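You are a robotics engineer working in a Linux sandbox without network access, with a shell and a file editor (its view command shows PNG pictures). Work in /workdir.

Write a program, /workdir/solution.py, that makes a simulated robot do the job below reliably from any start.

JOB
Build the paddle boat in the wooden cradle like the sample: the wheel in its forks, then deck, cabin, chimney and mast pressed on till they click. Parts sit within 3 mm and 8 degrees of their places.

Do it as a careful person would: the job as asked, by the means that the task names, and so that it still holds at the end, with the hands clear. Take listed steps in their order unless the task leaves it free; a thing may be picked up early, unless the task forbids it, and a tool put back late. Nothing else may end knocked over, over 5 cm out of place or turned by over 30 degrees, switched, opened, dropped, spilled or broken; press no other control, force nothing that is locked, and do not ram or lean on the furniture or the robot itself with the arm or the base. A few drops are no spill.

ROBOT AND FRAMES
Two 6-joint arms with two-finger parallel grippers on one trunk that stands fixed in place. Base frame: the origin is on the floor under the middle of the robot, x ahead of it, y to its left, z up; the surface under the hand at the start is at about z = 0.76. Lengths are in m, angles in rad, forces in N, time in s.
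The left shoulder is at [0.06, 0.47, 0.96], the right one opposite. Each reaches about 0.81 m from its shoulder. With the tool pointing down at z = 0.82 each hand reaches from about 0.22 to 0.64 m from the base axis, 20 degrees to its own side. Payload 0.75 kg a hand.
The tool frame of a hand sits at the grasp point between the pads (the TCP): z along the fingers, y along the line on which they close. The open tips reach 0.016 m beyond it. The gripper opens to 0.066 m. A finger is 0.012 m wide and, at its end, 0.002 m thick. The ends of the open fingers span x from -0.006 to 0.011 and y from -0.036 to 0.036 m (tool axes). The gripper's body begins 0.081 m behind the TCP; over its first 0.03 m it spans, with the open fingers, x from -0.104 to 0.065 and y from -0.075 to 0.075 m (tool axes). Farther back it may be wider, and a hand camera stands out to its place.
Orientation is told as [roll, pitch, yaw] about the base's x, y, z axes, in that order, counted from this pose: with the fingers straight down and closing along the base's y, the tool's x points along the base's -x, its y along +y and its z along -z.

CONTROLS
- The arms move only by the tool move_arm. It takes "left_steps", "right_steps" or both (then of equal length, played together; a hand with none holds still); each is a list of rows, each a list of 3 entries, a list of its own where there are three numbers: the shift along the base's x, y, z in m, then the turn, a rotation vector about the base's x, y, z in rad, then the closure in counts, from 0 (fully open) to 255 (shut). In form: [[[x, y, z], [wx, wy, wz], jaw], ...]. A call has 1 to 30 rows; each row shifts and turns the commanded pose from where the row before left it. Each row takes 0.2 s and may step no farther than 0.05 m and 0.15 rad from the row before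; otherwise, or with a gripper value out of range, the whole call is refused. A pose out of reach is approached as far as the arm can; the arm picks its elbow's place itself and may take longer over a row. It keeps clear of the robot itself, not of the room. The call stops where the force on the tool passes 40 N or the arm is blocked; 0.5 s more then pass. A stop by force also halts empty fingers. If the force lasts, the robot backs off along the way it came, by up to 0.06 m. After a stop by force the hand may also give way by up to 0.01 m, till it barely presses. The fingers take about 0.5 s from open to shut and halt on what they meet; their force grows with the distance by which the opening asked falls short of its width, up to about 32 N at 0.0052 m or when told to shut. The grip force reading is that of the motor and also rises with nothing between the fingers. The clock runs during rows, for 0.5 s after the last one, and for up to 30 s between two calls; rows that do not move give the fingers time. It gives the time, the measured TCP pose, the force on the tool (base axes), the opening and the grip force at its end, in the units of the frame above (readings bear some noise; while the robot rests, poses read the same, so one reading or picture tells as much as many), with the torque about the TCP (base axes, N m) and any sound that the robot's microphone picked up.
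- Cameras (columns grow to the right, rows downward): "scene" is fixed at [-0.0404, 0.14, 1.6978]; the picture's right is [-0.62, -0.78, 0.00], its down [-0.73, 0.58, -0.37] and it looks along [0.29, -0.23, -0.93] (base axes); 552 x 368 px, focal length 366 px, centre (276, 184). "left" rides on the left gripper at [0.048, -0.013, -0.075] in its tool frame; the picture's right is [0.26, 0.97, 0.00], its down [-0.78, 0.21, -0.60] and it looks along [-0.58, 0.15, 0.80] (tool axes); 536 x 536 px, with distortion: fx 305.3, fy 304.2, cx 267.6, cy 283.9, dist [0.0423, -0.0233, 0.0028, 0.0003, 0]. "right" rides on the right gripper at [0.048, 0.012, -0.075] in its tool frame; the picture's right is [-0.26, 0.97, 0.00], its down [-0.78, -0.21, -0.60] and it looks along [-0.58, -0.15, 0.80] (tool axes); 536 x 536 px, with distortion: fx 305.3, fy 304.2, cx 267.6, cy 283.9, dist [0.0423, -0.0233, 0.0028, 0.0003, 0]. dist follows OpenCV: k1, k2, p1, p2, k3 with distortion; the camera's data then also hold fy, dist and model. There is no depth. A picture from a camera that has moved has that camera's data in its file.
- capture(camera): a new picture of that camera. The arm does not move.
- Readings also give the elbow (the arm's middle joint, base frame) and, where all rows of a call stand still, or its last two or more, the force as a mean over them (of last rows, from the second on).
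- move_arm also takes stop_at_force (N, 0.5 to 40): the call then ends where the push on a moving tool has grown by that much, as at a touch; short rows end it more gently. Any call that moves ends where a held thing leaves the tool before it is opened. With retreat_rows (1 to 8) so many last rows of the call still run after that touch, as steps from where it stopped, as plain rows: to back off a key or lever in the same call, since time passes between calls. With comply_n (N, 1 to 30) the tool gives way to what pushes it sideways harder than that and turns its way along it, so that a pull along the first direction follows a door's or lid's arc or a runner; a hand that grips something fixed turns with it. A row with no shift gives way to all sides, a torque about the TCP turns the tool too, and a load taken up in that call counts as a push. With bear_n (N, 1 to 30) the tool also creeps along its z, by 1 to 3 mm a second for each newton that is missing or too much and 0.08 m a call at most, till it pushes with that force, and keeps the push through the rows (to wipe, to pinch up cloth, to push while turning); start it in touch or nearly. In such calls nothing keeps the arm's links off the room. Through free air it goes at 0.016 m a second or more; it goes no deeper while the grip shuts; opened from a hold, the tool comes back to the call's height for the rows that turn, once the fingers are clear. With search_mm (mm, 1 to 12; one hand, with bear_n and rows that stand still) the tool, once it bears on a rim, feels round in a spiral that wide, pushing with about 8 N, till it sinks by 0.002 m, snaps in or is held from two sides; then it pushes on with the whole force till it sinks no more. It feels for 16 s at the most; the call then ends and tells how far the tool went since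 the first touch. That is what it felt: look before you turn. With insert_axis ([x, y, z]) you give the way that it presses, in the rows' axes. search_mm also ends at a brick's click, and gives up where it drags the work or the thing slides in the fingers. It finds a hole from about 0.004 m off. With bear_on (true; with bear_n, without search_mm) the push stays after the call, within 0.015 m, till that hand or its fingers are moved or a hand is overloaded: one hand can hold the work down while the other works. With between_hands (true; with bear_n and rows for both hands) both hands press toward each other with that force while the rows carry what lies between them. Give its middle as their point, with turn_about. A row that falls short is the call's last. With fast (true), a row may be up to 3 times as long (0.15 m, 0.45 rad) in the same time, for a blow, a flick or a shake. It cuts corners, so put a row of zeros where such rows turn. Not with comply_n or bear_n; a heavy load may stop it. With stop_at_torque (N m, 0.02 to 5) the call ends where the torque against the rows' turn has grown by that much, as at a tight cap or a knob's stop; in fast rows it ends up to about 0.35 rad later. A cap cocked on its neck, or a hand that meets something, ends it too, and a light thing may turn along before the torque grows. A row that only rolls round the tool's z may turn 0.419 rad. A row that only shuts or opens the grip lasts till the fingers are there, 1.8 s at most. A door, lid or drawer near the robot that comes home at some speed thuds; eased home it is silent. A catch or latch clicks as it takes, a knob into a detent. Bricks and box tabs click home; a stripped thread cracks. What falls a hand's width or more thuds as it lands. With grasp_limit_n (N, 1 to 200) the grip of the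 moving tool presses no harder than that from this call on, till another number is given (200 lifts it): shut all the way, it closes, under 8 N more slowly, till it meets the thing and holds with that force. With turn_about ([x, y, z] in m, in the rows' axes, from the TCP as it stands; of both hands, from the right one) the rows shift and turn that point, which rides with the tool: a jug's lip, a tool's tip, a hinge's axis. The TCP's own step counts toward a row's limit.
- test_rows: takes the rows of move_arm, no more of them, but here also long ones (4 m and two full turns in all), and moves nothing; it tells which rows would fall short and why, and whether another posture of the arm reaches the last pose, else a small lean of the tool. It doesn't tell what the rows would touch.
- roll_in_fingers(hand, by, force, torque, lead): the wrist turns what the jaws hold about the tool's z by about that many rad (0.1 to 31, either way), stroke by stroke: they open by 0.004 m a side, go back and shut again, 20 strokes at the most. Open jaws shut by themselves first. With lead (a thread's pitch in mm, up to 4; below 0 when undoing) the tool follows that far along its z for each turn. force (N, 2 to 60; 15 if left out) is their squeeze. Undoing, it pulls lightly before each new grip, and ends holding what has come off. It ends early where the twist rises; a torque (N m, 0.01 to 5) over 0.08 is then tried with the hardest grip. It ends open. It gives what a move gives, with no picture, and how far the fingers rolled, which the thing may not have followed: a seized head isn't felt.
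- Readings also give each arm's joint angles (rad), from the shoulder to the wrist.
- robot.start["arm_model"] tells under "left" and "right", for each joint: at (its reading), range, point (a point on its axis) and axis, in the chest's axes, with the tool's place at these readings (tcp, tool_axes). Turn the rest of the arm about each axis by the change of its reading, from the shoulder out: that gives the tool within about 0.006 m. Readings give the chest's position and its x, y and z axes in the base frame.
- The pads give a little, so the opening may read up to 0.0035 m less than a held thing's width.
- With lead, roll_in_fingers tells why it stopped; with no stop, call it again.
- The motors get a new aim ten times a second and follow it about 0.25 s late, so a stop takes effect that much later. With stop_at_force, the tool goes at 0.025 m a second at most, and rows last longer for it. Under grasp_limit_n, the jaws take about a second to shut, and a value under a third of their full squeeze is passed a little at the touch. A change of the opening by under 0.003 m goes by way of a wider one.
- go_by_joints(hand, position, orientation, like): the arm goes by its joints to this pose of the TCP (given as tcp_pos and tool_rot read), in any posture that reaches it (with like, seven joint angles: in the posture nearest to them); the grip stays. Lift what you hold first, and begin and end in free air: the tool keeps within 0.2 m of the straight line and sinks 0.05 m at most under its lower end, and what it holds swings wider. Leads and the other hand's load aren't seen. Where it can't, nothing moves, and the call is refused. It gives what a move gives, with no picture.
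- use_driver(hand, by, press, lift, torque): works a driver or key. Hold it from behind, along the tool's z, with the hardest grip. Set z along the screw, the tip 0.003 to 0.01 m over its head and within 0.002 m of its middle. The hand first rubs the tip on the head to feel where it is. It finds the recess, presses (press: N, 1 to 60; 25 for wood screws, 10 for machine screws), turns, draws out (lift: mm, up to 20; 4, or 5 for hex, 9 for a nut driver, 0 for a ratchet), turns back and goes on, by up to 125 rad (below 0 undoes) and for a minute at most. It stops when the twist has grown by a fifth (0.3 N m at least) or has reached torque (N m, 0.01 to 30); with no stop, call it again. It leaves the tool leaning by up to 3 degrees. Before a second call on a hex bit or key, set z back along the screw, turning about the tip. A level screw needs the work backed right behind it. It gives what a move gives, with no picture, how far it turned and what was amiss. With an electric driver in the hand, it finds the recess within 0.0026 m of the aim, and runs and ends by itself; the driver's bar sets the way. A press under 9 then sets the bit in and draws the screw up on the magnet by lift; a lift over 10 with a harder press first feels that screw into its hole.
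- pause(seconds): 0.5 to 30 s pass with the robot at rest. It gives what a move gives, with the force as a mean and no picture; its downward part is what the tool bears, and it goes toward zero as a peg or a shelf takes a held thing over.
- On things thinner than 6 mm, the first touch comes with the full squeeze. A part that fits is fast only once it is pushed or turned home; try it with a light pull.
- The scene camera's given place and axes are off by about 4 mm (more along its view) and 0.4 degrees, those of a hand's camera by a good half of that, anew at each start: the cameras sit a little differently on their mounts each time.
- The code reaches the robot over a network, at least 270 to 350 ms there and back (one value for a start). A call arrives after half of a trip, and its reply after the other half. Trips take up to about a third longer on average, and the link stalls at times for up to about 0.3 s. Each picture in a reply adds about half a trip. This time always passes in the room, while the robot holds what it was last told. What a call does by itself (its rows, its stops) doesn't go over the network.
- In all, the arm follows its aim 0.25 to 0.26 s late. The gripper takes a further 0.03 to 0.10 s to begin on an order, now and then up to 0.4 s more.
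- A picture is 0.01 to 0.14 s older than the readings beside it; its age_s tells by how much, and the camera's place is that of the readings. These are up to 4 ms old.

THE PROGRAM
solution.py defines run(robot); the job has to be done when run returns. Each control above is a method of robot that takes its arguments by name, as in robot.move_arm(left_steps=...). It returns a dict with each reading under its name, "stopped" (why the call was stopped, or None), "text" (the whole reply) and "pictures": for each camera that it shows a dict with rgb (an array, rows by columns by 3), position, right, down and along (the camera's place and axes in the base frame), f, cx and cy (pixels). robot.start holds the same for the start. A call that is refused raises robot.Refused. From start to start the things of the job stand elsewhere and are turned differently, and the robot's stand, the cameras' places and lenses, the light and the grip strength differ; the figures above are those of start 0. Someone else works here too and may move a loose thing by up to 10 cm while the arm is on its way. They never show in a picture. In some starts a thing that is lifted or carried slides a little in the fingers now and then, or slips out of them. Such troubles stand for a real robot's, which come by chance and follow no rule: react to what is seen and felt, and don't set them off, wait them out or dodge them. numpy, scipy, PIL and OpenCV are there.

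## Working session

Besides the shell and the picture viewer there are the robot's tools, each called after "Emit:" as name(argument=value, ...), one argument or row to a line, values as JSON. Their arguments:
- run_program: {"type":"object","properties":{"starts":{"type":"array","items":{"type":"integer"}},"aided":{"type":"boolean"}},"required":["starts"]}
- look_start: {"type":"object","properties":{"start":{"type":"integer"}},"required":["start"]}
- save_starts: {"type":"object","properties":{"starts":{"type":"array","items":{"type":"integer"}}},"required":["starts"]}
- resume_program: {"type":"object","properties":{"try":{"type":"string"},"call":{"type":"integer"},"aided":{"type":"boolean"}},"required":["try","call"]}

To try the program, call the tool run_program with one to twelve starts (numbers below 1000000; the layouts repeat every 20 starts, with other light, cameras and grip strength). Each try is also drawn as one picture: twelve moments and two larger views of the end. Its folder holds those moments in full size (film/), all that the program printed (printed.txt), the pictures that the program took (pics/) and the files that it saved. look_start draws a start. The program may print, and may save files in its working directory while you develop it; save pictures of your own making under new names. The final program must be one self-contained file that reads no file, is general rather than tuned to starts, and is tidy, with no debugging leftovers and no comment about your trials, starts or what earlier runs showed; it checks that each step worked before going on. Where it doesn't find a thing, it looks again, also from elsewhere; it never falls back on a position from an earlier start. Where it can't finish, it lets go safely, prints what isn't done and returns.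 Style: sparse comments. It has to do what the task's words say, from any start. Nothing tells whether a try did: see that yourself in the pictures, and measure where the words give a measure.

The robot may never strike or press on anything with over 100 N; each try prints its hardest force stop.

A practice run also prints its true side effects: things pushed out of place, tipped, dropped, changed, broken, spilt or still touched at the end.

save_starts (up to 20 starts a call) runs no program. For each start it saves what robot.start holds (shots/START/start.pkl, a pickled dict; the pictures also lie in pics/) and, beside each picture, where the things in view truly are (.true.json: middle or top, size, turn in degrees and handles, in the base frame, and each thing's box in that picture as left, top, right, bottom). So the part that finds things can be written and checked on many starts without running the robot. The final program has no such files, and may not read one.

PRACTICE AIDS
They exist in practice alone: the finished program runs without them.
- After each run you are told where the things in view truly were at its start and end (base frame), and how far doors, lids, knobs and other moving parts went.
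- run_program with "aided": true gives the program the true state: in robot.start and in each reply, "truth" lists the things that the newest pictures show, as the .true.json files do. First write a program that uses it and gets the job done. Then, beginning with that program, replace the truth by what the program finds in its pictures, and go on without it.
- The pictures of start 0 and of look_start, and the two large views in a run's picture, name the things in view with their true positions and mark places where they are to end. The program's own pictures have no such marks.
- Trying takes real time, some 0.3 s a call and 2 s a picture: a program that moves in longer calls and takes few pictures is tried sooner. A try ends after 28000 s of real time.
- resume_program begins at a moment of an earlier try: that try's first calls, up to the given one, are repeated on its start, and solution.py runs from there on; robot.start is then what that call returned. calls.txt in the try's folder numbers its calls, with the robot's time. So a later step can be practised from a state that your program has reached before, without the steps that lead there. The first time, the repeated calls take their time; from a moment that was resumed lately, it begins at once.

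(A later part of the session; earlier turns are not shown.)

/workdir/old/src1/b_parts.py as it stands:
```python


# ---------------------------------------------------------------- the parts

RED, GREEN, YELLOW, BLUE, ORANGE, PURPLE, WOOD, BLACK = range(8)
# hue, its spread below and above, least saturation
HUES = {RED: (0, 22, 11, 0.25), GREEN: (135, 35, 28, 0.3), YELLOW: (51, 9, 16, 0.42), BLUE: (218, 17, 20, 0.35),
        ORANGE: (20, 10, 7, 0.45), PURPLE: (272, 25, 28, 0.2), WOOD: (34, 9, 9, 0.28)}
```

```bash
cd /workdir; wc -l src/*.py dev/*.py; cat src/a_geom.py src/b_parts.py
```

```text
   294 src/a_geom.py
   214 src/b_parts.py
   316 src/c_view.py
   251 src/d_arm.py
   421 src/e_world.py
   175 src/f_plan.py
   266 src/g_job.py
    17 dev/cal1.py
    38 dev/cal2.py
    20 dev/core.py
    11 dev/err1.py
    19 dev/fing0.py
    54 dev/fing1.py
    20 dev/fing2.py
    58 dev/fit1.py
    12 dev/fit2.py
    44 dev/fit3.py
    17 dev/fit4.py
    25 dev/fit5.py
     7 dev/fr1.py
    13 dev/fr2.py
     9 dev/fr3.py
    23 dev/fr4.py
    12 dev/fr5.py
    57 dev/k.py
    36 dev/kin.py
    39 dev/log.py
    24 dev/m1.py
    27 dev/m2.py
     9 dev/m3.py
    61 dev/models.py
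    10 dev/ortho.py
    32 dev/resume.py
    53 dev/rp.py
     8 dev/sh.py
    15 dev/sheet.py
    10 dev/t1.py
    24 dev/t2.py
    14 dev/t3.py
     8 dev/t4.py
    19 dev/t5.py
    37 dev/t6.py
    17 dev/t7.py
    35 dev/x3.py
    69 dev/xarm.py
    31 dev/xlib.py
    25 dev/zoom.py
  2996 total
"""Builds the paddle boat in its cradle. Lengths are in mm, poses are 4 x 4 matrices."""
import copy
import functools
import itertools

import cv2
import numpy as np
from scipy.spatial import ConvexHull
from scipy.spatial.transform import Rotation

cv2.setNumThreads(1)
UP = np.array([0.0, 0.0, 1.0])
DEG = np.pi / 180


# ---------------------------------------------------------------- poses

def rot(v):
    return cv2.Rodrigues(np.asarray(v, float))[0]


def rotvec(R):
    return Rotation.from_matrix(R[:3, :3]).as_rotvec()


def rot_x(a):
    return rot([a, 0, 0])


def rot_y(a):
    return rot([0, a, 0])


def rot_z(a):
    return rot([0, 0, a])


def pose(R=None, p=(0, 0, 0)):
    T = np.eye(4)
    if R is not None:
        T[:3, :3] = R
    T[:3, 3] = p
    return T


def shift(x=0.0, y=0.0, z=0.0):
    return pose(None, (x, y, z))


def inv(T):
    return pose(T[:3, :3].T, -T[:3, :3].T @ T[:3, 3])


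def apply(T, P):
    return np.asarray(P, float) @ T[:3, :3].T + T[:3, 3]


def unit(v):
    v = np.asarray(v, float)
    return v / np.maximum(np.linalg.norm(v, axis=-1, keepdims=True), 1e-12)


def norm(v):
    return float(np.linalg.norm(v))


def wrap(a):
    return (a + np.pi) % (2 * np.pi) - np.pi


def heading(T):
    return float(np.arctan2(T[1, 0], T[0, 0]))


def angle_between(a, b):
    return float(np.arccos(np.clip(unit(a) @ unit(b), -1, 1)))


def cross(a, b):
    return np.array([a[1] * b[2] - a[2] * b[1], a[2] * b[0] - a[0] * b[2], a[0] * b[1] - a[1] * b[0]])


def turn_about(axis, a, b):
    """The angle about the axis from a to b."""
    return float(np.arctan2(axis @ cross(a, b), a @ b - (a @ axis) * (b @ axis)))


def turn_onto(a, b):
    """The least rotation that takes direction a to direction b."""
    axis = np.cross(a, b)
    if norm(axis) < 1e-9:
        axis = np.cross(a, [0.3, 0.5, 0.8])
    return rot(unit(axis) * angle_between(a, b))


def nudged(T, d):
    """T shifted by d[:3] and turned about its own origin by d[3:], in the outer frame's axes."""
    return pose(rot(d[3:6]) @ T[:3, :3], T[:3, 3] + d[:3])


def gap(A, B):
    """The nudge that takes B to A."""
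    return np.r_[A[:3, 3] - B[:3, 3], rotvec(A[:3, :3] @ B[:3, :3].T)]


def both_ways(T):
    """Takes nudges from the axes of T to the outer ones."""
    return np.kron(np.eye(2), T[:3, :3])


def lever(r):
    """Takes a nudge about one point to the nudge about a point r from it."""
    out = np.eye(6)
    out[:3, 3:] = np.cross(r, np.eye(3))
    return out


def firmness(shifts, degrees):
    """The inverse covariance of a pose that is known to within these amounts."""
    return np.diag(np.r_[np.ones(3) * shifts, np.ones(3) * degrees * DEG] ** -2.0)


# ---------------------------------------------------------------- shapes

class Solid:
    """A convex piece of a part, with its sharp edges."""

    def __init__(self, corners, colour, edges=None):
        self.corners = np.asarray(corners, float)
        self.colour = colour
        self.cone = None
        eq = ConvexHull(self.corners).equations
        self.planes = eq[np.unique(np.round(eq, 4) + 0.0, axis=0, return_index=True)[1]]
        self.edges = np.zeros((0, 2, 3)) if edges is None else np.asarray(edges, float)

    def moved(self, T):
        out = Solid(apply(T, self.corners), self.colour, apply(T, self.edges))
        if self.cone:
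            out.cone = (T @ self.cone[0],) + self.cone[1:]
        return out


def loop_edges(ring):
    return np.stack([ring, np.roll(ring, -1, 0)], 1)


def loft(lower, upper, colour):
    lower, upper = np.asarray(lower, float), np.asarray(upper, float)
    edges = np.concatenate([loop_edges(lower), loop_edges(upper), np.stack([lower, upper], 1)])
    return Solid(np.r_[lower, upper], colour, edges)


def at_height(outline, z):
    return np.c_[np.asarray(outline, float), np.full(len(outline), float(z))]


def prism(outline, z0, z1, colour):
    return loft(at_height(outline, z0), at_height(outline, z1), colour)


def rectangle(x0, x1, y0, y1):
    return np.array([[x0, y0], [x1, y0], [x1, y1], [x0, y1]], float)


def inset(outline, d):
    along = unit(np.roll(outline, -1, 0) - outline)
    after = np.c_[-along[:, 1], along[:, 0]]
    before = np.roll(after, 1, 0)
    return outline + d * (after + before) / (1 + (after * before).sum(1))[:, None]


def box(x0, x1, y0, y1, z0, z1, colour):
    return prism(rectangle(x0, x1, y0, y1), z0, z1, colour)


def circle(r, x=0.0, y=0.0, n=24):
    a = np.arange(n) * 2 * np.pi / n
    return np.c_[x + r * np.cos(a), y + r * np.sin(a)]


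def ring_edges(r, z, x=0.0, y=0.0, n=24):
    return loop_edges(at_height(circle(r / np.cos(np.pi / n), x, y, n), z))


def cylinder(r, z0, z1, colour, r1=None):
    r1 = r if r1 is None else r1
    n = 32 if r > 12 else 20
    corners = np.r_[at_height(circle(r, n=16), z0), at_height(circle(r1, n=16), z1)]
    out = Solid(corners, colour, np.r_[ring_edges(r, z0, n=n), ring_edges(r1, z1, n=n)])
    out.cone = (np.eye(4), r, z0, r1, z1)
    return out


def blank(solid):
    """The solid without edges: it hides what is behind it, but is not sought in pictures."""
    return Solid(solid.corners, solid.colour)


class Shape:
    """A union of convex solids with marks (flat edges on its faces), sampled along its edges."""

    def __init__(self, solids, marks=(), step=2.0):
        self.solids, self.marks, self.step = list(solids), list(marks), step
        most = max(len(s.planes) for s in self.solids)
        self.planes = np.array([np.r_[s.planes, np.repeat(s.planes[:1], most - len(s.planes), 0)]
                                for s in self.solids], np.float32)
        self.corners = np.concatenate([s.corners for s in self.solids])
        self.low, self.high = self.corners.min(0), self.corners.max(0)
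        self.middle = (self.low + self.high) / 2
        self.radius = float(np.linalg.norm(self.corners - self.middle, axis=1).max())
        groups = [(s.edges, s.colour) for s in self.solids] + self.marks
        edges = np.concatenate([e for e, _ in groups])
        length = np.linalg.norm(edges[:, 1] - edges[:, 0], axis=1)
        counts = np.maximum(1, np.round(length / step)).astype(int)
        index = np.repeat(np.arange(len(edges)), counts)
        share = np.concatenate([(np.arange(c) + 0.5) / c for c in counts])[:, None]
        points = edges[index, 0] * (1 - share) + edges[index, 1] * share
        along = unit(edges[index, 1] - edges[index, 0])
        colour = np.concatenate([[c] * len(e) for e, c in groups])[index]
        flat = index >= sum(len(s.edges) for s in self.solids)
        keep = flat | self.is_sharp(points, along)
        self.points, self.along, self.colour = points[keep], along[keep], colour[keep]
        self.cones = [s for s in self.solids if s.cone]
        self.cone_counts = [max(1, int(abs(s.cone[4] - s.cone[2]) / step * 1.3)) for s in self.cones]
        spots = np.concatenate([self.corners] + [self.samples(eye)[0] for eye in 1000 * np.eye(3)])
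        self.spots = spots[np.unique(np.round(spots / 4), axis=0, return_index=True)[1]]

    def depth(self, P):
        """About how far each point lies outside the shape; below zero within it."""
        P = np.asarray(P, np.float32)
        return ((self.planes[..., :3] @ P.T) + self.planes[..., 3:]).max(1).min(0)

    def is_sharp(self, points, along):
        a = unit(np.cross(along, [0.31, 0.53, 0.79]))
        b = np.cross(along, a)
        turns = (np.arange(24) + 0.37) * np.pi / 12
        filled = np.mean([self.depth(points + 0.6 * (np.cos(t) * a + np.sin(t) * b)) < 0.02 for t in turns], 0)
        return (filled < 0.44) | ((filled > 0.6) & (filled < 0.9))

    def samples(self, eye):
        """Points on the edges and on the round pieces' outlines as seen from eye."""
        points, along, colour = [self.points], [self.along], [self.colour]
        for s, n in zip(self.cones, self.cone_counts):
            T, r0, z0, r1, z1 = s.cone
            e = apply(inv(T), eye)
            share = (np.arange(n) + 0.5) / n
            reach = (r0 + (r1 - r0) * (e[2] - z0) / (z1 - z0)) / max(np.hypot(e[0], e[1]), 1e-6)
            for side in (-1, 1):
                a = np.arctan2(e[1], e[0]) + side * np.arccos(np.clip(reach, -1, 1))
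                d = np.array([np.cos(a), np.sin(a), 0])
                p0, p1 = apply(T, d * r0 + UP * z0), apply(T, d * r1 + UP * z1)
                points.append(p0 + share[:, None] * (p1 - p0))
                along.append(np.tile(unit(p1 - p0), (n, 1)))
                colour.append(np.full(n, s.colour))
        return np.concatenate(points), np.concatenate(along), np.concatenate(colour)

    def first_hit(self, eye, targets, shrink=0.0):
        """For rays from eye: the share of the way to each target at which the shape is met, and its solid."""
        d = (targets - eye).astype(np.float32)
        start = (self.planes[..., :3] @ eye.astype(np.float32) + self.planes[..., 3] + shrink)[..., None]
        rate = self.planes[..., :3] @ d.T
        rate[np.abs(rate) < 1e-6] = 1e-6
        t = -start / rate
        enter = np.where(rate < 0, t, 0).max(1)
        leave = np.where(rate > 0, t, 1e6).min(1)
        enter[enter >= leave] = np.inf
        return enter.min(0), enter.argmin(0)

    def moved(self, T):
        return [s.moved(T) for s in self.solids], [(apply(T, e), c) for e, c in self.marks]


def distance(a, A, b, B):
    """About how far apart two shapes are at these poses; zero where they overlap, and rough from 30 on."""
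    rough = norm(apply(A, a.middle) - apply(B, b.middle)) - a.radius - b.radius
    if rough > 30:
        return rough
    least, T = 30.0, inv(B) @ A
    for first, second, T in ((a, b, T), (b, a, inv(T))):
        P = apply(T, first.spots)
        P = P[((P > second.low - least) & (P < second.high + least)).all(1)]
        if len(P):
            least = min(least, max(float(second.depth(P).min()), 0.0))
    return least


def joined(items, step=2.0):
    """One shape of several, each given with its pose."""
    solids, marks = [], []
    for shape, T in items:
        s, m = shape.moved(T)
        solids += s
        marks += m
    return Shape(solids, marks, step)


# ---------------------------------------------------------------- the things

RED, GREEN, YELLOW, BLUE, ORANGE, PURPLE, WOOD, BLACK = range(8)
# hue, its spread below and above, least saturation
HUES = {RED: (0, 22, 11, 0.25), GREEN: (135, 35, 28, 0.3), YELLOW: (51, 9, 16, 0.42), BLUE: (218, 17, 20, 0.35),
        ORANGE: (20, 10, 7, 0.45), PURPLE: (272, 25, 28, 0.2), WOOD: (34, 9, 9, 0.28)}
TABLE = 760.0
PLATE = 10.0
# The boat's frame: x towards the bow, origin in the middle of the hull's bottom.
OUTLINE = np.array([[-40.4, -27], [34.7, -27], [61, -17.8], [79.5, 0], [61, 17.8], [34.7, 27], [-40.4, 27]])
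RIM, DECK_TOP, SLOT_X, SLOT_Z = 27.8, 33.2, -63.6, 18.7
CHIMNEY_X, CABIN_X, MAST_X = -25.5, 10.65, 48.8


def hull_shape():
    inner = inset(OUTLINE, 2.65)
    solids = [loft(at_height(inset(OUTLINE, 3.15), 0), at_height(OUTLINE, 5.3), RED)]
    solids += [prism([OUTLINE[k - 1], OUTLINE[k], inner[k], inner[k - 1]], 5.3, RIM, RED) for k in range(7)]
    for y0, y1 in ((27, 21.25), (-27, -21.25)):
        solids.append(box(-79.5, -40.4, y0, y1, 8.0, SLOT_Z, RED))
        for end, way in ((-79.5, -1), (-40.4, 1)):
            x = SLOT_X + 3.4 * way
            side = [(end, SLOT_Z), (x, SLOT_Z), (x, RIM - 1.6), (x + 1.6 * way, RIM), (end, RIM)]
            solids.append(loft([(x, y0, z) for x, z in side], [(x, y1, z) for x, z in side], RED))
    return Shape(solids, step=2.5)


def deck_shape():
    plug = inset(OUTLINE, 3.0)
    solids = [prism(OUTLINE, -5.3, 0, YELLOW), prism(plug, -10.6, -5.3, YELLOW),
              loft(at_height(inset(OUTLINE, 5.1), -12.7), at_height(plug, -10.6), YELLOW),
              box(-79.5, -40.4, 21.3, 27, -5.3, 0, YELLOW), box(-79.5, -40.4, -27, -21.3, -5.3, 0, YELLOW)]
    socket = at_height(rectangle(CABIN_X - 10.76, CABIN_X + 10.76, -8.66, 8.66), 0)
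    holes = [ring_edges(4.6, 0, CHIMNEY_X), ring_edges(3.6, 0, MAST_X), loop_edges(socket)]
    return Shape(solids, [(edges, YELLOW) for edges in holes], step=2.5)


def wheel_shape():
    solids = [blank(cylinder(16.8, -15.3, 15.3, GREEN))]
    for s in (1, -1):
        solids += [cylinder(19.1, s * 15.3, s * 17.3, GREEN), cylinder(6.4, s * 17.3, s * 19.9, GREEN),
                   cylinder(2.4, s * 19.9, s * 28, GREEN)]
    return Shape(solids, step=1.5)


def cabin_shape():
    plug = rectangle(-10.1, 10.1, -8.2, 8.2)
    return Shape([box(-18, 18, -15.8, 15.8, 0, 26.9, BLUE), box(-20, 20, -18, 18, 26.9, 29.5, BLUE),
                  prism(plug, -3.8, 0, BLUE),
                  loft(at_height(inset(plug, 1.5), -5.8), at_height(plug, -3.8), BLUE)], step=1.5)


def chimney_shape():
    return Shape([cylinder(8.75, 0, 30.3, ORANGE), cylinder(9.3, 30.3, 38.3, BLACK),
                  cylinder(3.4, -5.5, 0, ORANGE)], step=1.2)


def mast_shape():
    flag = [(0, 36.6), (-26.2, 47.6), (0, 58.6)]
    return Shape([cylinder(3.2, 2.7, 60.4, PURPLE), cylinder(5.5, 0, 2.7, PURPLE), cylinder(2.6, -5.5, 0, PURPLE),
                  loft([(x, -0.8, z) for x, z in flag], [(x, 0.8, z) for x, z in flag], PURPLE)], step=1.2)


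def cradle_shape():
    def post(x, y, degrees, half):
        side = [(0, 0), (8.7, 0), (8.7, 14.1), (4.5, 14.1), (0, 9.6)]
        solid = loft([(u, -half, z) for u, z in side], [(u, half, z) for u, z in side], WOOD)
        return solid.moved(pose(rot_z(degrees * DEG), (x, y, 0)))

    solids, marks = [box(-95.3, 99.1, -44.8, 44.8, -PLATE, 0, WOOD)], []
    for s in (1, -1):
        solids += [post(-31.6, s * 27.9, s * 90, 6.8), post(26.3, s * 27.9, s * 90, 6.8),
                   post(-80.5, s * 24, 180, 4.85), post(70.5, s * 9.6, s * 47, 5.8)]
        marks += [(ring_edges(3.2, 0.3, x, s * y, 12), WOOD) for x, y in ((-60.3, 37), (86.8, 35))]
    return Shape(solids, marks, step=2.5)


def rack_shape():
    holes = [(ring_edges(4.5, 0, -25.1), WOOD), (ring_edges(3.6, 0, 25.1), WOOD)]
    return Shape([box(-45.1, 45.1, -17.9, 17.9, -13.6, 0, WOOD)], holes, step=2.5)


def finger_solids(width):
    """The fingers in the hand's frame, whose origin lies between their tips."""
    solids = []
    for s in (1, -1):
        tip, near, far = s * width / 2, s * (width / 2 + 6), s * (width / 2 + 28.6)
        wedge = loft(at_height(rectangle(-26.8, 17.2, near, far), -61.3),
                     at_height(rectangle(-4.95, 5, tip, tip + s * 1.8), 0), BLACK)
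        wedge.edges = wedge.edges[4:]
        knuckle = cylinder(8, 0, 23.5, BLACK).moved(pose(rot_x(-s * np.pi / 2), (23, near, -73)))
        solids += [wedge, blank(knuckle), blank(box(-28, 24, near, far, -97, -61.3, BLACK))]
    return solids


@functools.cache
def hand_shape(width):
    """The fingers, their rail, the camera, the motor and the wrist."""
    body = [(-28, 22, -76, 76, -128, -97), (20, 63, -28, 28, -115, -84), (-108, -25, -42, 42, -160, -97),
            (-35, 30, -35, 35, -250, -128)]
    return Shape(finger_solids(width) + [box(*sides, BLACK) for sides in body], step=5)


class Grip:
    """A way to hold a part: the hand's pose in the part's frame and the opening to come with."""

    def __init__(self, point, closing, coming, width, opening, fits, cost=0.0):
        y, z = unit(closing), unit(coming)
        self.pose = pose(np.c_[cross(y, z), y, z], point)
        self.width, self.opening, self.fits, self.cost = width, opening, fits, cost


def grips_about(closing, degrees, point, width, opening, fits, beyond=0.0, cost=0.0):
    """Grips from above the part, tilted about the closing line, with the camera on either side."""
    out = []
    for a in degrees:
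        coming = rot(unit(closing) * a * DEG) @ -UP
        tips = np.array(point, float) + beyond * coming
        out += [Grip(tips, s * np.array(closing), coming, width, opening, fits, cost) for s in (1, -1)]
    return out


X, Y = np.eye(3)[:2]
TILTS = (0, 10, -10, 20, -20, 30, -30, 40, -40)
UNDER = (180, 160, -160, 140, -140)
ASIDE = (90, -90, 70, -70, 110, -110)


def hull_grips():
    out = grips_about(Y, TILTS, (-3, 0, 15), 53.1, 66, True)
    for x in (-25, 20):
        out += grips_about(Y, UNDER, (x, 0, 13), 53.1, 66, False)
        out += grips_about(Y, (0, 20, -20), (x, 0, 15), 53.1, 66, False)
        out += [Grip((x, s * 17, 13.8), k * UP, -s * Y, 27, 46, False, 1) for s in (1, -1) for k in (1, -1)]
    return out


def deck_grips():
    out = []
    for x in (0, -25, 22):
        out += grips_about(Y, TILTS, (x, 0, -4.3), 53.1, 66, True, cost=abs(x) / 50)
        out += grips_about(Y, UNDER, (x, 0, -1.8), 53.1, 66, False)
    return out


def wheel_grips():
    return [Grip((-10.5, 0, 0), UP, X, 33.8, 50, True)] + grips_about(Y, (0, 25), (0, 0, 10), 37, 58, False)


def cabin_grips():
    out = []
    for closing, width, cost in ((Y, 31.6, 0), (X, 36, 0.2)):
        out += grips_about(closing, TILTS, (0, 0, 9), width, width + 22, True, cost=cost)
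        out += grips_about(closing, ASIDE + UNDER + (55, -55), (0, 0, 11), width - 0.5, width + 22, False)
    return out


def chimney_grips():
    return (grips_about(Y, (0, 10, 20, 30, 40), (0, 0, 21), 17.4, 40, True)
            + grips_about(Y, (90, 70, 110), (0, 0, 10), 17.4, 36, False, beyond=4)
            + grips_about(Y, (180, 160), (0, 0, 12), 17.4, 40, False))


def mast_grips():
    out = grips_about(Y, TILTS[:7], (0, 0, 48), 6, 26, True)
    for a in range(0, 180, 6):
        for z, cost in ((18, 0), (10, 0.3), (26, 0.3)):
            out += grips_about(rot_z(a * DEG) @ X, ASIDE[:4], (0, 0, z), 6, 22, False, beyond=2.6, cost=cost)
    return out


class Thing:
    """Something on the table. downs are the directions in its own frame in which it can lie."""

    def __init__(self, name, shape, colours, downs=(-UP,), home=None, grips=(), spins=1, ends=1):
        self.name, self.shape, self.colours = name, shape, colours
        self.rests = [turn_onto(unit(d), -UP) for d in downs]
        self.home, self.grips = home, grips
        self.twins = [pose(rot_x(np.pi * e) @ rot_z(2 * np.pi * k / spins)) for e in range(ends) for k in range(spins)]
        self.round = spins > 2
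        self.pose = None
        self.stay = None
        self.in_place = False

    def middle(self, T=None):
        return apply(self.pose if T is None else T, self.shape.middle)

    def resting(self, R, x, y, level):
        """The pose with this turn in which its middle is over x, y and it stands on the level."""
        middle = R @ self.shape.middle
        return pose(R, (x - middle[0], y - middle[1], level - (self.shape.corners @ R[2]).min()))


def make_parts():
    """The parts in the order in which they are fitted."""
    on_deck = [shift(x, 0, DECK_TOP) for x in (0, CABIN_X, CHIMNEY_X, MAST_X)]
    cabin_downs = (-UP, UP, (1, 0, -0.08), (0, 1, -0.08), (0.58, 0, -0.81), (0, 0.6, -0.8))
    mast_downs = [(-np.sin(a * DEG), np.cos(a * DEG), 0.04) for a in (6, 174, -40, -90, -140, 35, 145)]
    return [
        Thing("hull", hull_shape(), [RED], (-UP, UP, Y, -Y), np.eye(4), hull_grips()),
        Thing("wheel", wheel_shape(), [GREEN], (X, (0.54, 0, -0.84)),
              pose(rot_x(np.pi / 2), (SLOT_X, 0, SLOT_Z + 2.4)), wheel_grips(), 36, 2),
        Thing("deck", deck_shape(), [YELLOW], (-UP, UP), on_deck[0], deck_grips()),
        Thing("cabin", cabin_shape(), [BLUE], cabin_downs, on_deck[1], cabin_grips(), 2),
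        Thing("chimney", chimney_shape(), [ORANGE, BLACK], (-UP, (1, 0, -0.016), UP), on_deck[2],
              chimney_grips(), 24),
        Thing("mast", mast_shape(), [PURPLE], mast_downs, on_deck[3], mast_grips())]


def sample_shape(parts):
    stand = Shape([box(-70.7, 70.7, -27.6, 27.6, -20.5, 0, WOOD)])
    return joined([(p.shape, p.home) for p in parts] + [(stand, np.eye(4))], 2.5)
```

```bash
cd /workdir; cat src/c_view.py
```

```text
# ---------------------------------------------------------------- pictures

SWELL = 0.15


def ramp(x, lo, hi):
    return np.clip((x - lo) / (hi - lo), 0, 1)


class View:
    """One picture with its camera."""

    def __init__(self, picture):
        self.f = np.array([picture["f"], picture.get("fy", picture["f"])], float)
        self.centre = np.array([picture["cx"], picture["cy"]], float)
        self.dist = np.array(picture.get("dist", np.zeros(5)), float)
        axes = np.array([picture["right"], picture["down"], picture["along"]], float).T
        u, _, vt = np.linalg.svd(axes)
        self.pose = pose(u @ vt, 1000 * np.array(picture["position"], float))
        self.raw = np.asarray(picture["rgb"])[..., :3]
        self.height, self.width = self.raw.shape[:2]
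        rgb, burnt = self.balanced(self.raw.astype(np.float32)), self.raw > 251
        self.smooth = cv2.GaussianBlur(np.where(burnt, rgb.max(2, keepdims=True), rgb), (0, 0), 0.7)
        self.hsv = cv2.cvtColor(self.smooth / 255, cv2.COLOR_RGB2HSV)
        self.hsv[..., 1] *= 1 + 0.6 * burnt.sum(2)
        self.maps = {}
        self.blind = np.zeros((self.height, self.width), np.uint8)

    @staticmethod
    def balanced(rgb):
        """The picture with its brightest greys made one and the same light grey."""
        few = rgb[::4, ::4].reshape(-1, 3)
        top, low = few.max(1), few.min(1)
        pale = few[(top - low < 0.25 * top) & (top < 254) & (top > 75)]
        if len(pale) < 200:
            return rgb
        white = np.median(pale[pale.sum(1) >= np.median(pale.sum(1))], 0)
        return rgb * (200 / white).astype(np.float32)

    def likeness(self, colour):
        """How much each pixel looks like this colour, from 0 to 1."""
        if colour not in self.maps:
            h, s, v = self.hsv[..., 0], self.hsv[..., 1], self.hsv[..., 2]
            if colour == BLACK:
                out = ramp(-v, -0.43, -0.33) * ramp(-s * v, -0.09, -0.05)
            else:
                hue, below, above, sat = HUES[colour]
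                d = (h - hue + 180) % 360 - 180
                out = (ramp(d, -below - 3, -below + 3) * ramp(-d, -above - 3, -above + 3)
                       * ramp(s, sat - 0.08, sat + 0.08) * ramp(s * v, 0.035, 0.07))
            self.maps[colour] = out.astype(np.float32)
        return self.maps[colour]

    def project(self, P):
        """Pixels of points given in the camera's frame."""
        z = np.maximum(P[..., 2], 1.0)
        x, y = np.clip(P[..., 0] / z, -1.6, 1.6), np.clip(P[..., 1] / z, -1.6, 1.6)
        k1, k2, p1, p2 = self.dist[:4]
        r2 = x * x + y * y
        near = np.minimum(r2, 2.0)
        k = 1 + k1 * near + k2 * near * near
        return np.stack([x * k + 2 * p1 * x * y + p2 * (r2 + 2 * x * x),
                         y * k + p1 * (r2 + 2 * y * y) + 2 * p2 * x * y], -1) * self.f + self.centre

    def rays(self, pixels):
        K = np.array([[self.f[0], 0, self.centre[0]], [0, self.f[1], self.centre[1]], [0, 0, 1]])
        xy = cv2.undistortPoints(np.asarray(pixels, float).reshape(-1, 1, 2), K, self.dist).reshape(-1, 2)
        return np.c_[xy, np.ones(len(xy))]

    def on_level(self, pixels, z):
        """Where the pixels' rays meet the level z."""
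        d = self.rays(pixels) @ self.pose[:3, :3].T
        return self.pose[:3, 3] + d * ((z - self.pose[2, 3]) / np.minimum(d[:, 2], -1e-3))[:, None]

    def pixels(self, P):
        return self.project(apply(inv(self.pose), P))

    def within(self, uv, margin=3):
        return ((uv[..., 0] > margin) & (uv[..., 0] < self.width - 1 - margin)
                & (uv[..., 1] > margin) & (uv[..., 1] < self.height - 1 - margin))

    def paint(self, solids, T, corner=(0, 0), size=None, scale=1.0):
        """Draws solids at the pose T: each pixel holds the colour's number plus one."""
        out = np.zeros(size or (self.height, self.width), np.uint8)
        P = apply(inv(self.pose) @ T, np.concatenate([s.corners for s in solids]))
        uv = np.round(((self.project(P) + 0.5 - corner) * scale - 0.5) * 8).astype(np.int32)
        ends = np.cumsum([0] + [len(s.corners) for s in solids])
        depth = np.add.reduceat(P[:, 2], ends[:-1]) / np.diff(ends)
        for k in np.argsort(-depth):
            if depth[k] > 0:
                cv2.fillConvexPoly(out, cv2.convexHull(uv[ends[k]:ends[k + 1]]), solids[k].colour + 1, shift=3)
        return out

    def pixels_per_mm(self, point):
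        return self.f[0] / max(apply(inv(self.pose), point)[2], 20.0)


def grown(mask, r):
    r = max(int(round(r)), 1)
    return cv2.dilate((mask > 0).astype(np.uint8), cv2.getStructuringElement(cv2.MORPH_ELLIPSE, (2 * r + 1,) * 2))


def sample(image, uv):
    uv = uv.astype(np.float32)
    return cv2.remap(image, uv[..., 0], uv[..., 1], cv2.INTER_LINEAR, borderMode=cv2.BORDER_REPLICATE)


class Outline:
    """The edge points of a shape that a view shows, for a pose T in the camera's frame."""

    def __init__(self, view, shape, T, others=()):
        self.view = view
        eye = inv(T)[:3, 3]
        points, along, colour = shape.samples(eye)
        P = apply(T, points)
        uv = view.project(P)
        index = np.flatnonzero((P[:, 2] > 15) & view.within(uv))
        if len(index):
            index = index[view.blind[uv[index, 1].astype(int), uv[index, 0].astype(int)] == 0]
        if len(index):
            index = index[shape.first_hit(eye, points[index], 0.12)[0] > 1 - 0.7 / P[index, 2]]
        for other, To in others:
            if len(index):
                back = inv(To)
                index = index[other.first_hit(back[:3, 3], apply(back, P[index]), -0.3)[0] > 1 - 2.5 / P[index, 2]]
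        across = np.cross(along[index], unit(points[index] - eye))
        index, across = (a[np.linalg.norm(across, axis=1) > 0.25] for a in (index, across))
        self.index, self.points = index, points[index]
        self.colour = colour[index]
        self.rim = np.zeros(len(index), bool)
        self.normal = np.zeros((len(index), 2))
        self.uv = uv[index]
        if not len(index):
            return
        across = unit(across) * (1.5 * P[index, 2] / view.f[0])[:, None]
        colours = np.array([s.colour for s in shape.solids])
        sides = []
        for sign in (1, -1):
            t, which = shape.first_hit(eye, self.points + sign * across)
            sides.append(np.where(np.isfinite(t), colours[which], -1))
        flip = (sides[0] == self.colour) & (sides[1] != self.colour)
        self.rim = (sides[0] == self.colour) != (sides[1] == self.colour)
        across[flip] *= -1
        tangent = unit(view.project(apply(T, self.points + 0.2 * along[index])) - self.uv)
        self.normal = np.c_[-tangent[:, 1], tangent[:, 0]]
        outward = view.project(apply(T, self.points + across)) - self.uv
        self.normal *= np.sign((self.normal * outward).sum(1) + 1e-9)[:, None]

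    def match(self, reach, inner=True):
        """Seeks each point's edge along its normal. Sets the places found and their weights."""
        view, n = self.view, len(self.index)
        self.found, self.weight, self.offset = self.uv.copy(), np.zeros(n), np.zeros(n)
        if not n:
            return self
        pitch = 0.5 if reach < 6 else 1.0
        s = np.arange(-reach - 3, reach + 3.01, pitch)
        line = self.uv[:, None] + s[None, :, None] * self.normal[:, None]
        side = np.c_[-self.normal[:, 1], self.normal[:, 0]][:, None]
        rgb = sum(sample(view.smooth, line + k * side) for k in (-1.2, 0, 1.2)) / 3
        like = np.zeros((n, len(s)), np.float32)
        for c in np.unique(self.colour):
            like[self.colour == c] = sample(view.likeness(c), line[self.colour == c])
        hidden = sample(view.blind, line).astype(bool) | ~view.within(line, 0)
        a, b = int(round(1 / pitch)), int(round(2.5 / pitch))
        mid = slice(b, len(s) - b)
        slope = np.linalg.norm(np.roll(rgb, -a, 1) - np.roll(rgb, a, 1), axis=2)
        peak = ((slope >= np.roll(slope, 1, 1)) & (slope > np.roll(slope, -1, 1)))[:, mid]
        inside, outside = like[:, :-2 * b], like[:, 2 * b:]
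        level = slope[:, mid] / (12 + 0.15 * np.linalg.norm(rgb[:, mid], axis=2))
        strength = np.minimum(level, 1.0)
        rim = strength * np.clip(inside - outside + 0.15 * inside, 0, 1) * (0.8 + 0.05 * np.minimum(level, 4))
        crease = 0.5 * strength * np.maximum(inside, outside) * (level > 0.2) * inner
        score = np.where(self.rim[:, None], rim, crease) * peak * ~hidden[:, mid] * (np.abs(s[mid]) <= reach)
        best = (score * np.exp(-0.5 * (s[mid] / (0.7 * reach)) ** 2)).argmax(1)
        rows = np.arange(n)
        lo, top, hi = (slope[rows, best + b + k] for k in (-1, 0, 1))
        self.offset = s[best + b] + pitch * np.clip(0.5 * (lo - hi) / np.minimum(lo - 2 * top + hi, -1e-6), -1, 1)
        self.found = self.uv + self.offset[:, None] * self.normal
        self.weight = np.where(score[rows, best] > 0.08, score[rows, best], 0)
        return self

    def misses(self, T):
        return ((self.view.project(apply(T, self.points)) - self.found) * self.normal).sum(1)

    def slopes(self, T):
        """How the misses change with a nudge of T."""
        P = apply(T, self.points)
        g = np.stack([((self.view.project(P + 0.01 * e) - self.view.project(P)) * self.normal).sum(1) / 0.01
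                      for e in np.eye(3)], 1)
        return np.c_[g, np.cross(P - T[:3, 3], g)]


class Fit:
    """A shape's pose, drawn onto the edges in one or more views.

    firm is the inverse covariance of the first guess; others are shapes, with their poses, that may hide it.
    """

    def __init__(self, views, shape, T, firm, reaches=(8, 5, 3, 2), others=()):
        anchor, swell = T, 0.0
        self.info = np.zeros((6, 6))
        for reach in reaches:
            lines = [self.outline(view, shape, T, others).match(reach, inner=reach < 5) for view in views]
            if sum(np.count_nonzero(line.weight) for line in lines) < 6:
                break
            for k in range(4):
                H, g = np.zeros((7, 7)), np.zeros(7)
                for line in lines:
                    seen = inv(line.view.pose) @ T
                    r = line.misses(seen) + swell * line.rim
                    w = line.weight / (1 + (r / max(0.45, reach / (2.0 + k))) ** 2) ** 2 / max(0.7, reach / 3) ** 2
                    J = np.c_[line.slopes(seen) @ both_ways(line.view.pose).T, line.rim]
                    H += J.T @ (J * w[:, None])
                    g += J.T @ (w * r)
                H[6, 6] += SWELL ** -2
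                g[6] += swell * SWELL ** -2
                self.info = H[:6, :6] - np.outer(H[:6, 6], H[6, :6]) / H[6, 6]
                H[:6, :6] += firm
                g[:6] += firm @ gap(T, anchor)
                d = -np.linalg.solve(H, g)
                T, swell = nudged(T, d), swell + d[6]
        self.pose = T
        self.lines = [self.outline(view, shape, T, others).match(2.5) for view in views]
        rim = np.concatenate([line.rim for line in self.lines])
        hit = np.concatenate([(line.weight > 0.12) & (np.abs(line.offset) < 1.3) for line in self.lines])
        self.count, self.expected = int((hit & rim).sum()), int(rim.sum())
        self.share = self.count / max(self.expected, 1)
        self.inner = int((hit & ~rim).sum()) / max(int((~rim).sum()), 10)

    @staticmethod
    def outline(view, shape, T, others):
        back = inv(view.pose)
        return Outline(view, shape, back @ T, [(other, back @ To) for other, To in others])


class Patch:
    """The piece of a view around a point, as far as it has a thing's colours."""

    def __init__(self, view, thing, point, hidden, seed=None):
        self.view, self.thing = view, thing
        radius = thing.shape.radius * view.pixels_per_mm(point)
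        self.scale = min(1.0, 45 / radius)
        self.margin = int(0.5 * radius * self.scale) + 2
        half = int(1.9 * radius + 6)
        self.corner = np.round(view.pixels(point)).astype(int) - half
        self.size = (int(2 * half * self.scale),) * 2
        warp = np.c_[np.eye(2), 0.5 - self.corner] * self.scale - [[0, 0, 0.5]]

        def cut(image):
            image = cv2.GaussianBlur(image.astype(np.float32), (0, 0), 0.35 / self.scale)
            return cv2.warpAffine(image, warp, self.size)

        self.free = cut(hidden == 0)
        self.like = {c: cut(view.likeness(c)) * self.free for c in thing.colours}
        self.total = float((sum(self.like.values()) * (1 if seed is None else cut(seed))).sum())

    def paint(self, T):
        return self.view.paint(self.thing.shape.solids, T, self.corner, self.size, self.scale)

    def overlap(self, T):
        """How well the thing at T covers its colour, from 0 to 1, and the share of it that is in sight."""
        labels = self.paint(T)
        own = np.isin(labels, np.add(self.thing.colours, 1))
        common = sum(like[labels == c + 1].sum() for c, like in self.like.items())
        seen = self.free[own].sum()
        return common / max(seen + max(self.total - common, 0), 1), seen / max(own.sum(), 1)

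    def slide(self, T):
        """Shifts the thing over the table to where it covers its colour best."""
        m = self.margin
        labels = self.paint(T)[m:-m, m:-m]
        masks = {c: (labels == c + 1).astype(np.float32) for c in self.like}
        common = sum(cv2.matchTemplate(self.like[c], masks[c], cv2.TM_CCORR) for c in masks)
        whole = sum(masks.values())
        seen = cv2.matchTemplate(self.free, whole, cv2.TM_CCORR)
        score = common / (0.9 * seen + 0.1 * whole.sum() + np.maximum(self.total - common, 0) + 1)
        dy, dx = np.unravel_index(score.argmax(), score.shape)
        middle = self.thing.middle(T)
        moved = self.view.on_level([self.view.pixels(middle) + np.array([dx - m, dy - m]) / self.scale], middle[2])
        return float(score[dy, dx]), shift(*(moved[0] - middle)) @ T


def blobs(view, thing, hidden, level):
    """Spots of the thing's colours that are big enough: their places on the level and their masks."""
    like = sum(view.likeness(c) for c in thing.colours if c != BLACK) * (hidden == 0)
    scale = view.pixels_per_mm(view.on_level([view.centre], level)[0])
    count, labels = cv2.connectedComponents(grown(like > 0.5, min(3 * scale, 4)))
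    weights = np.bincount(labels.ravel(), like.ravel(), count)
    out = []
    for k in [k for k in np.argsort(-weights) if k and weights[k] > 5][:60]:
        rows, columns = np.nonzero((labels == k) & (like > 0.5))
        point = view.on_level([(columns.mean(), rows.mean())], level)[0]
        if 0.02 < weights[k] / (thing.shape.radius * view.pixels_per_mm(point)) ** 2 < 12:
            out.append((point, labels == k))
    return out


def guesses(view, thing, point, seed, hidden, level, rests=None):
    """Poses in which the thing would make this spot of colour, each with its score, best first."""
    patch = Patch(view, thing, point, hidden, grown(seed, 8 * view.pixels_per_mm(point)))
    pixel, out = view.pixels(point), []
    for R in thing.rests[:rests]:
        height = thing.middle(thing.resting(R, 0, 0, level))[2]
        x, y = view.on_level([pixel], height)[0, :2]
        upright = abs(R[2, 2]) > 0.99
        turns = 1 if upright and thing.round else 24 // len(thing.twins) if upright else 24
        tried = [patch.slide(thing.resting(rot_z(k * 15 * DEG) @ R, x, y, level)) for k in range(turns)]
        peaks = [t for k, t in enumerate(tried) if t[0] >= max(tried[k - 1][0], tried[(k + 1) % turns][0])]
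        for _, T in sorted(peaks, key=lambda t: -t[0])[:2]:
            for step in (6, 3):
                spun = [thing.resting(rot_z(a * DEG) @ T[:3, :3], *thing.middle(T)[:2], level) for a in (0, -step, step)]
                score, T = max((patch.slide(S) for S in spun), key=lambda t: t[0])
            out.append((score, T))
    return sorted(out, key=lambda t: -t[0])
```

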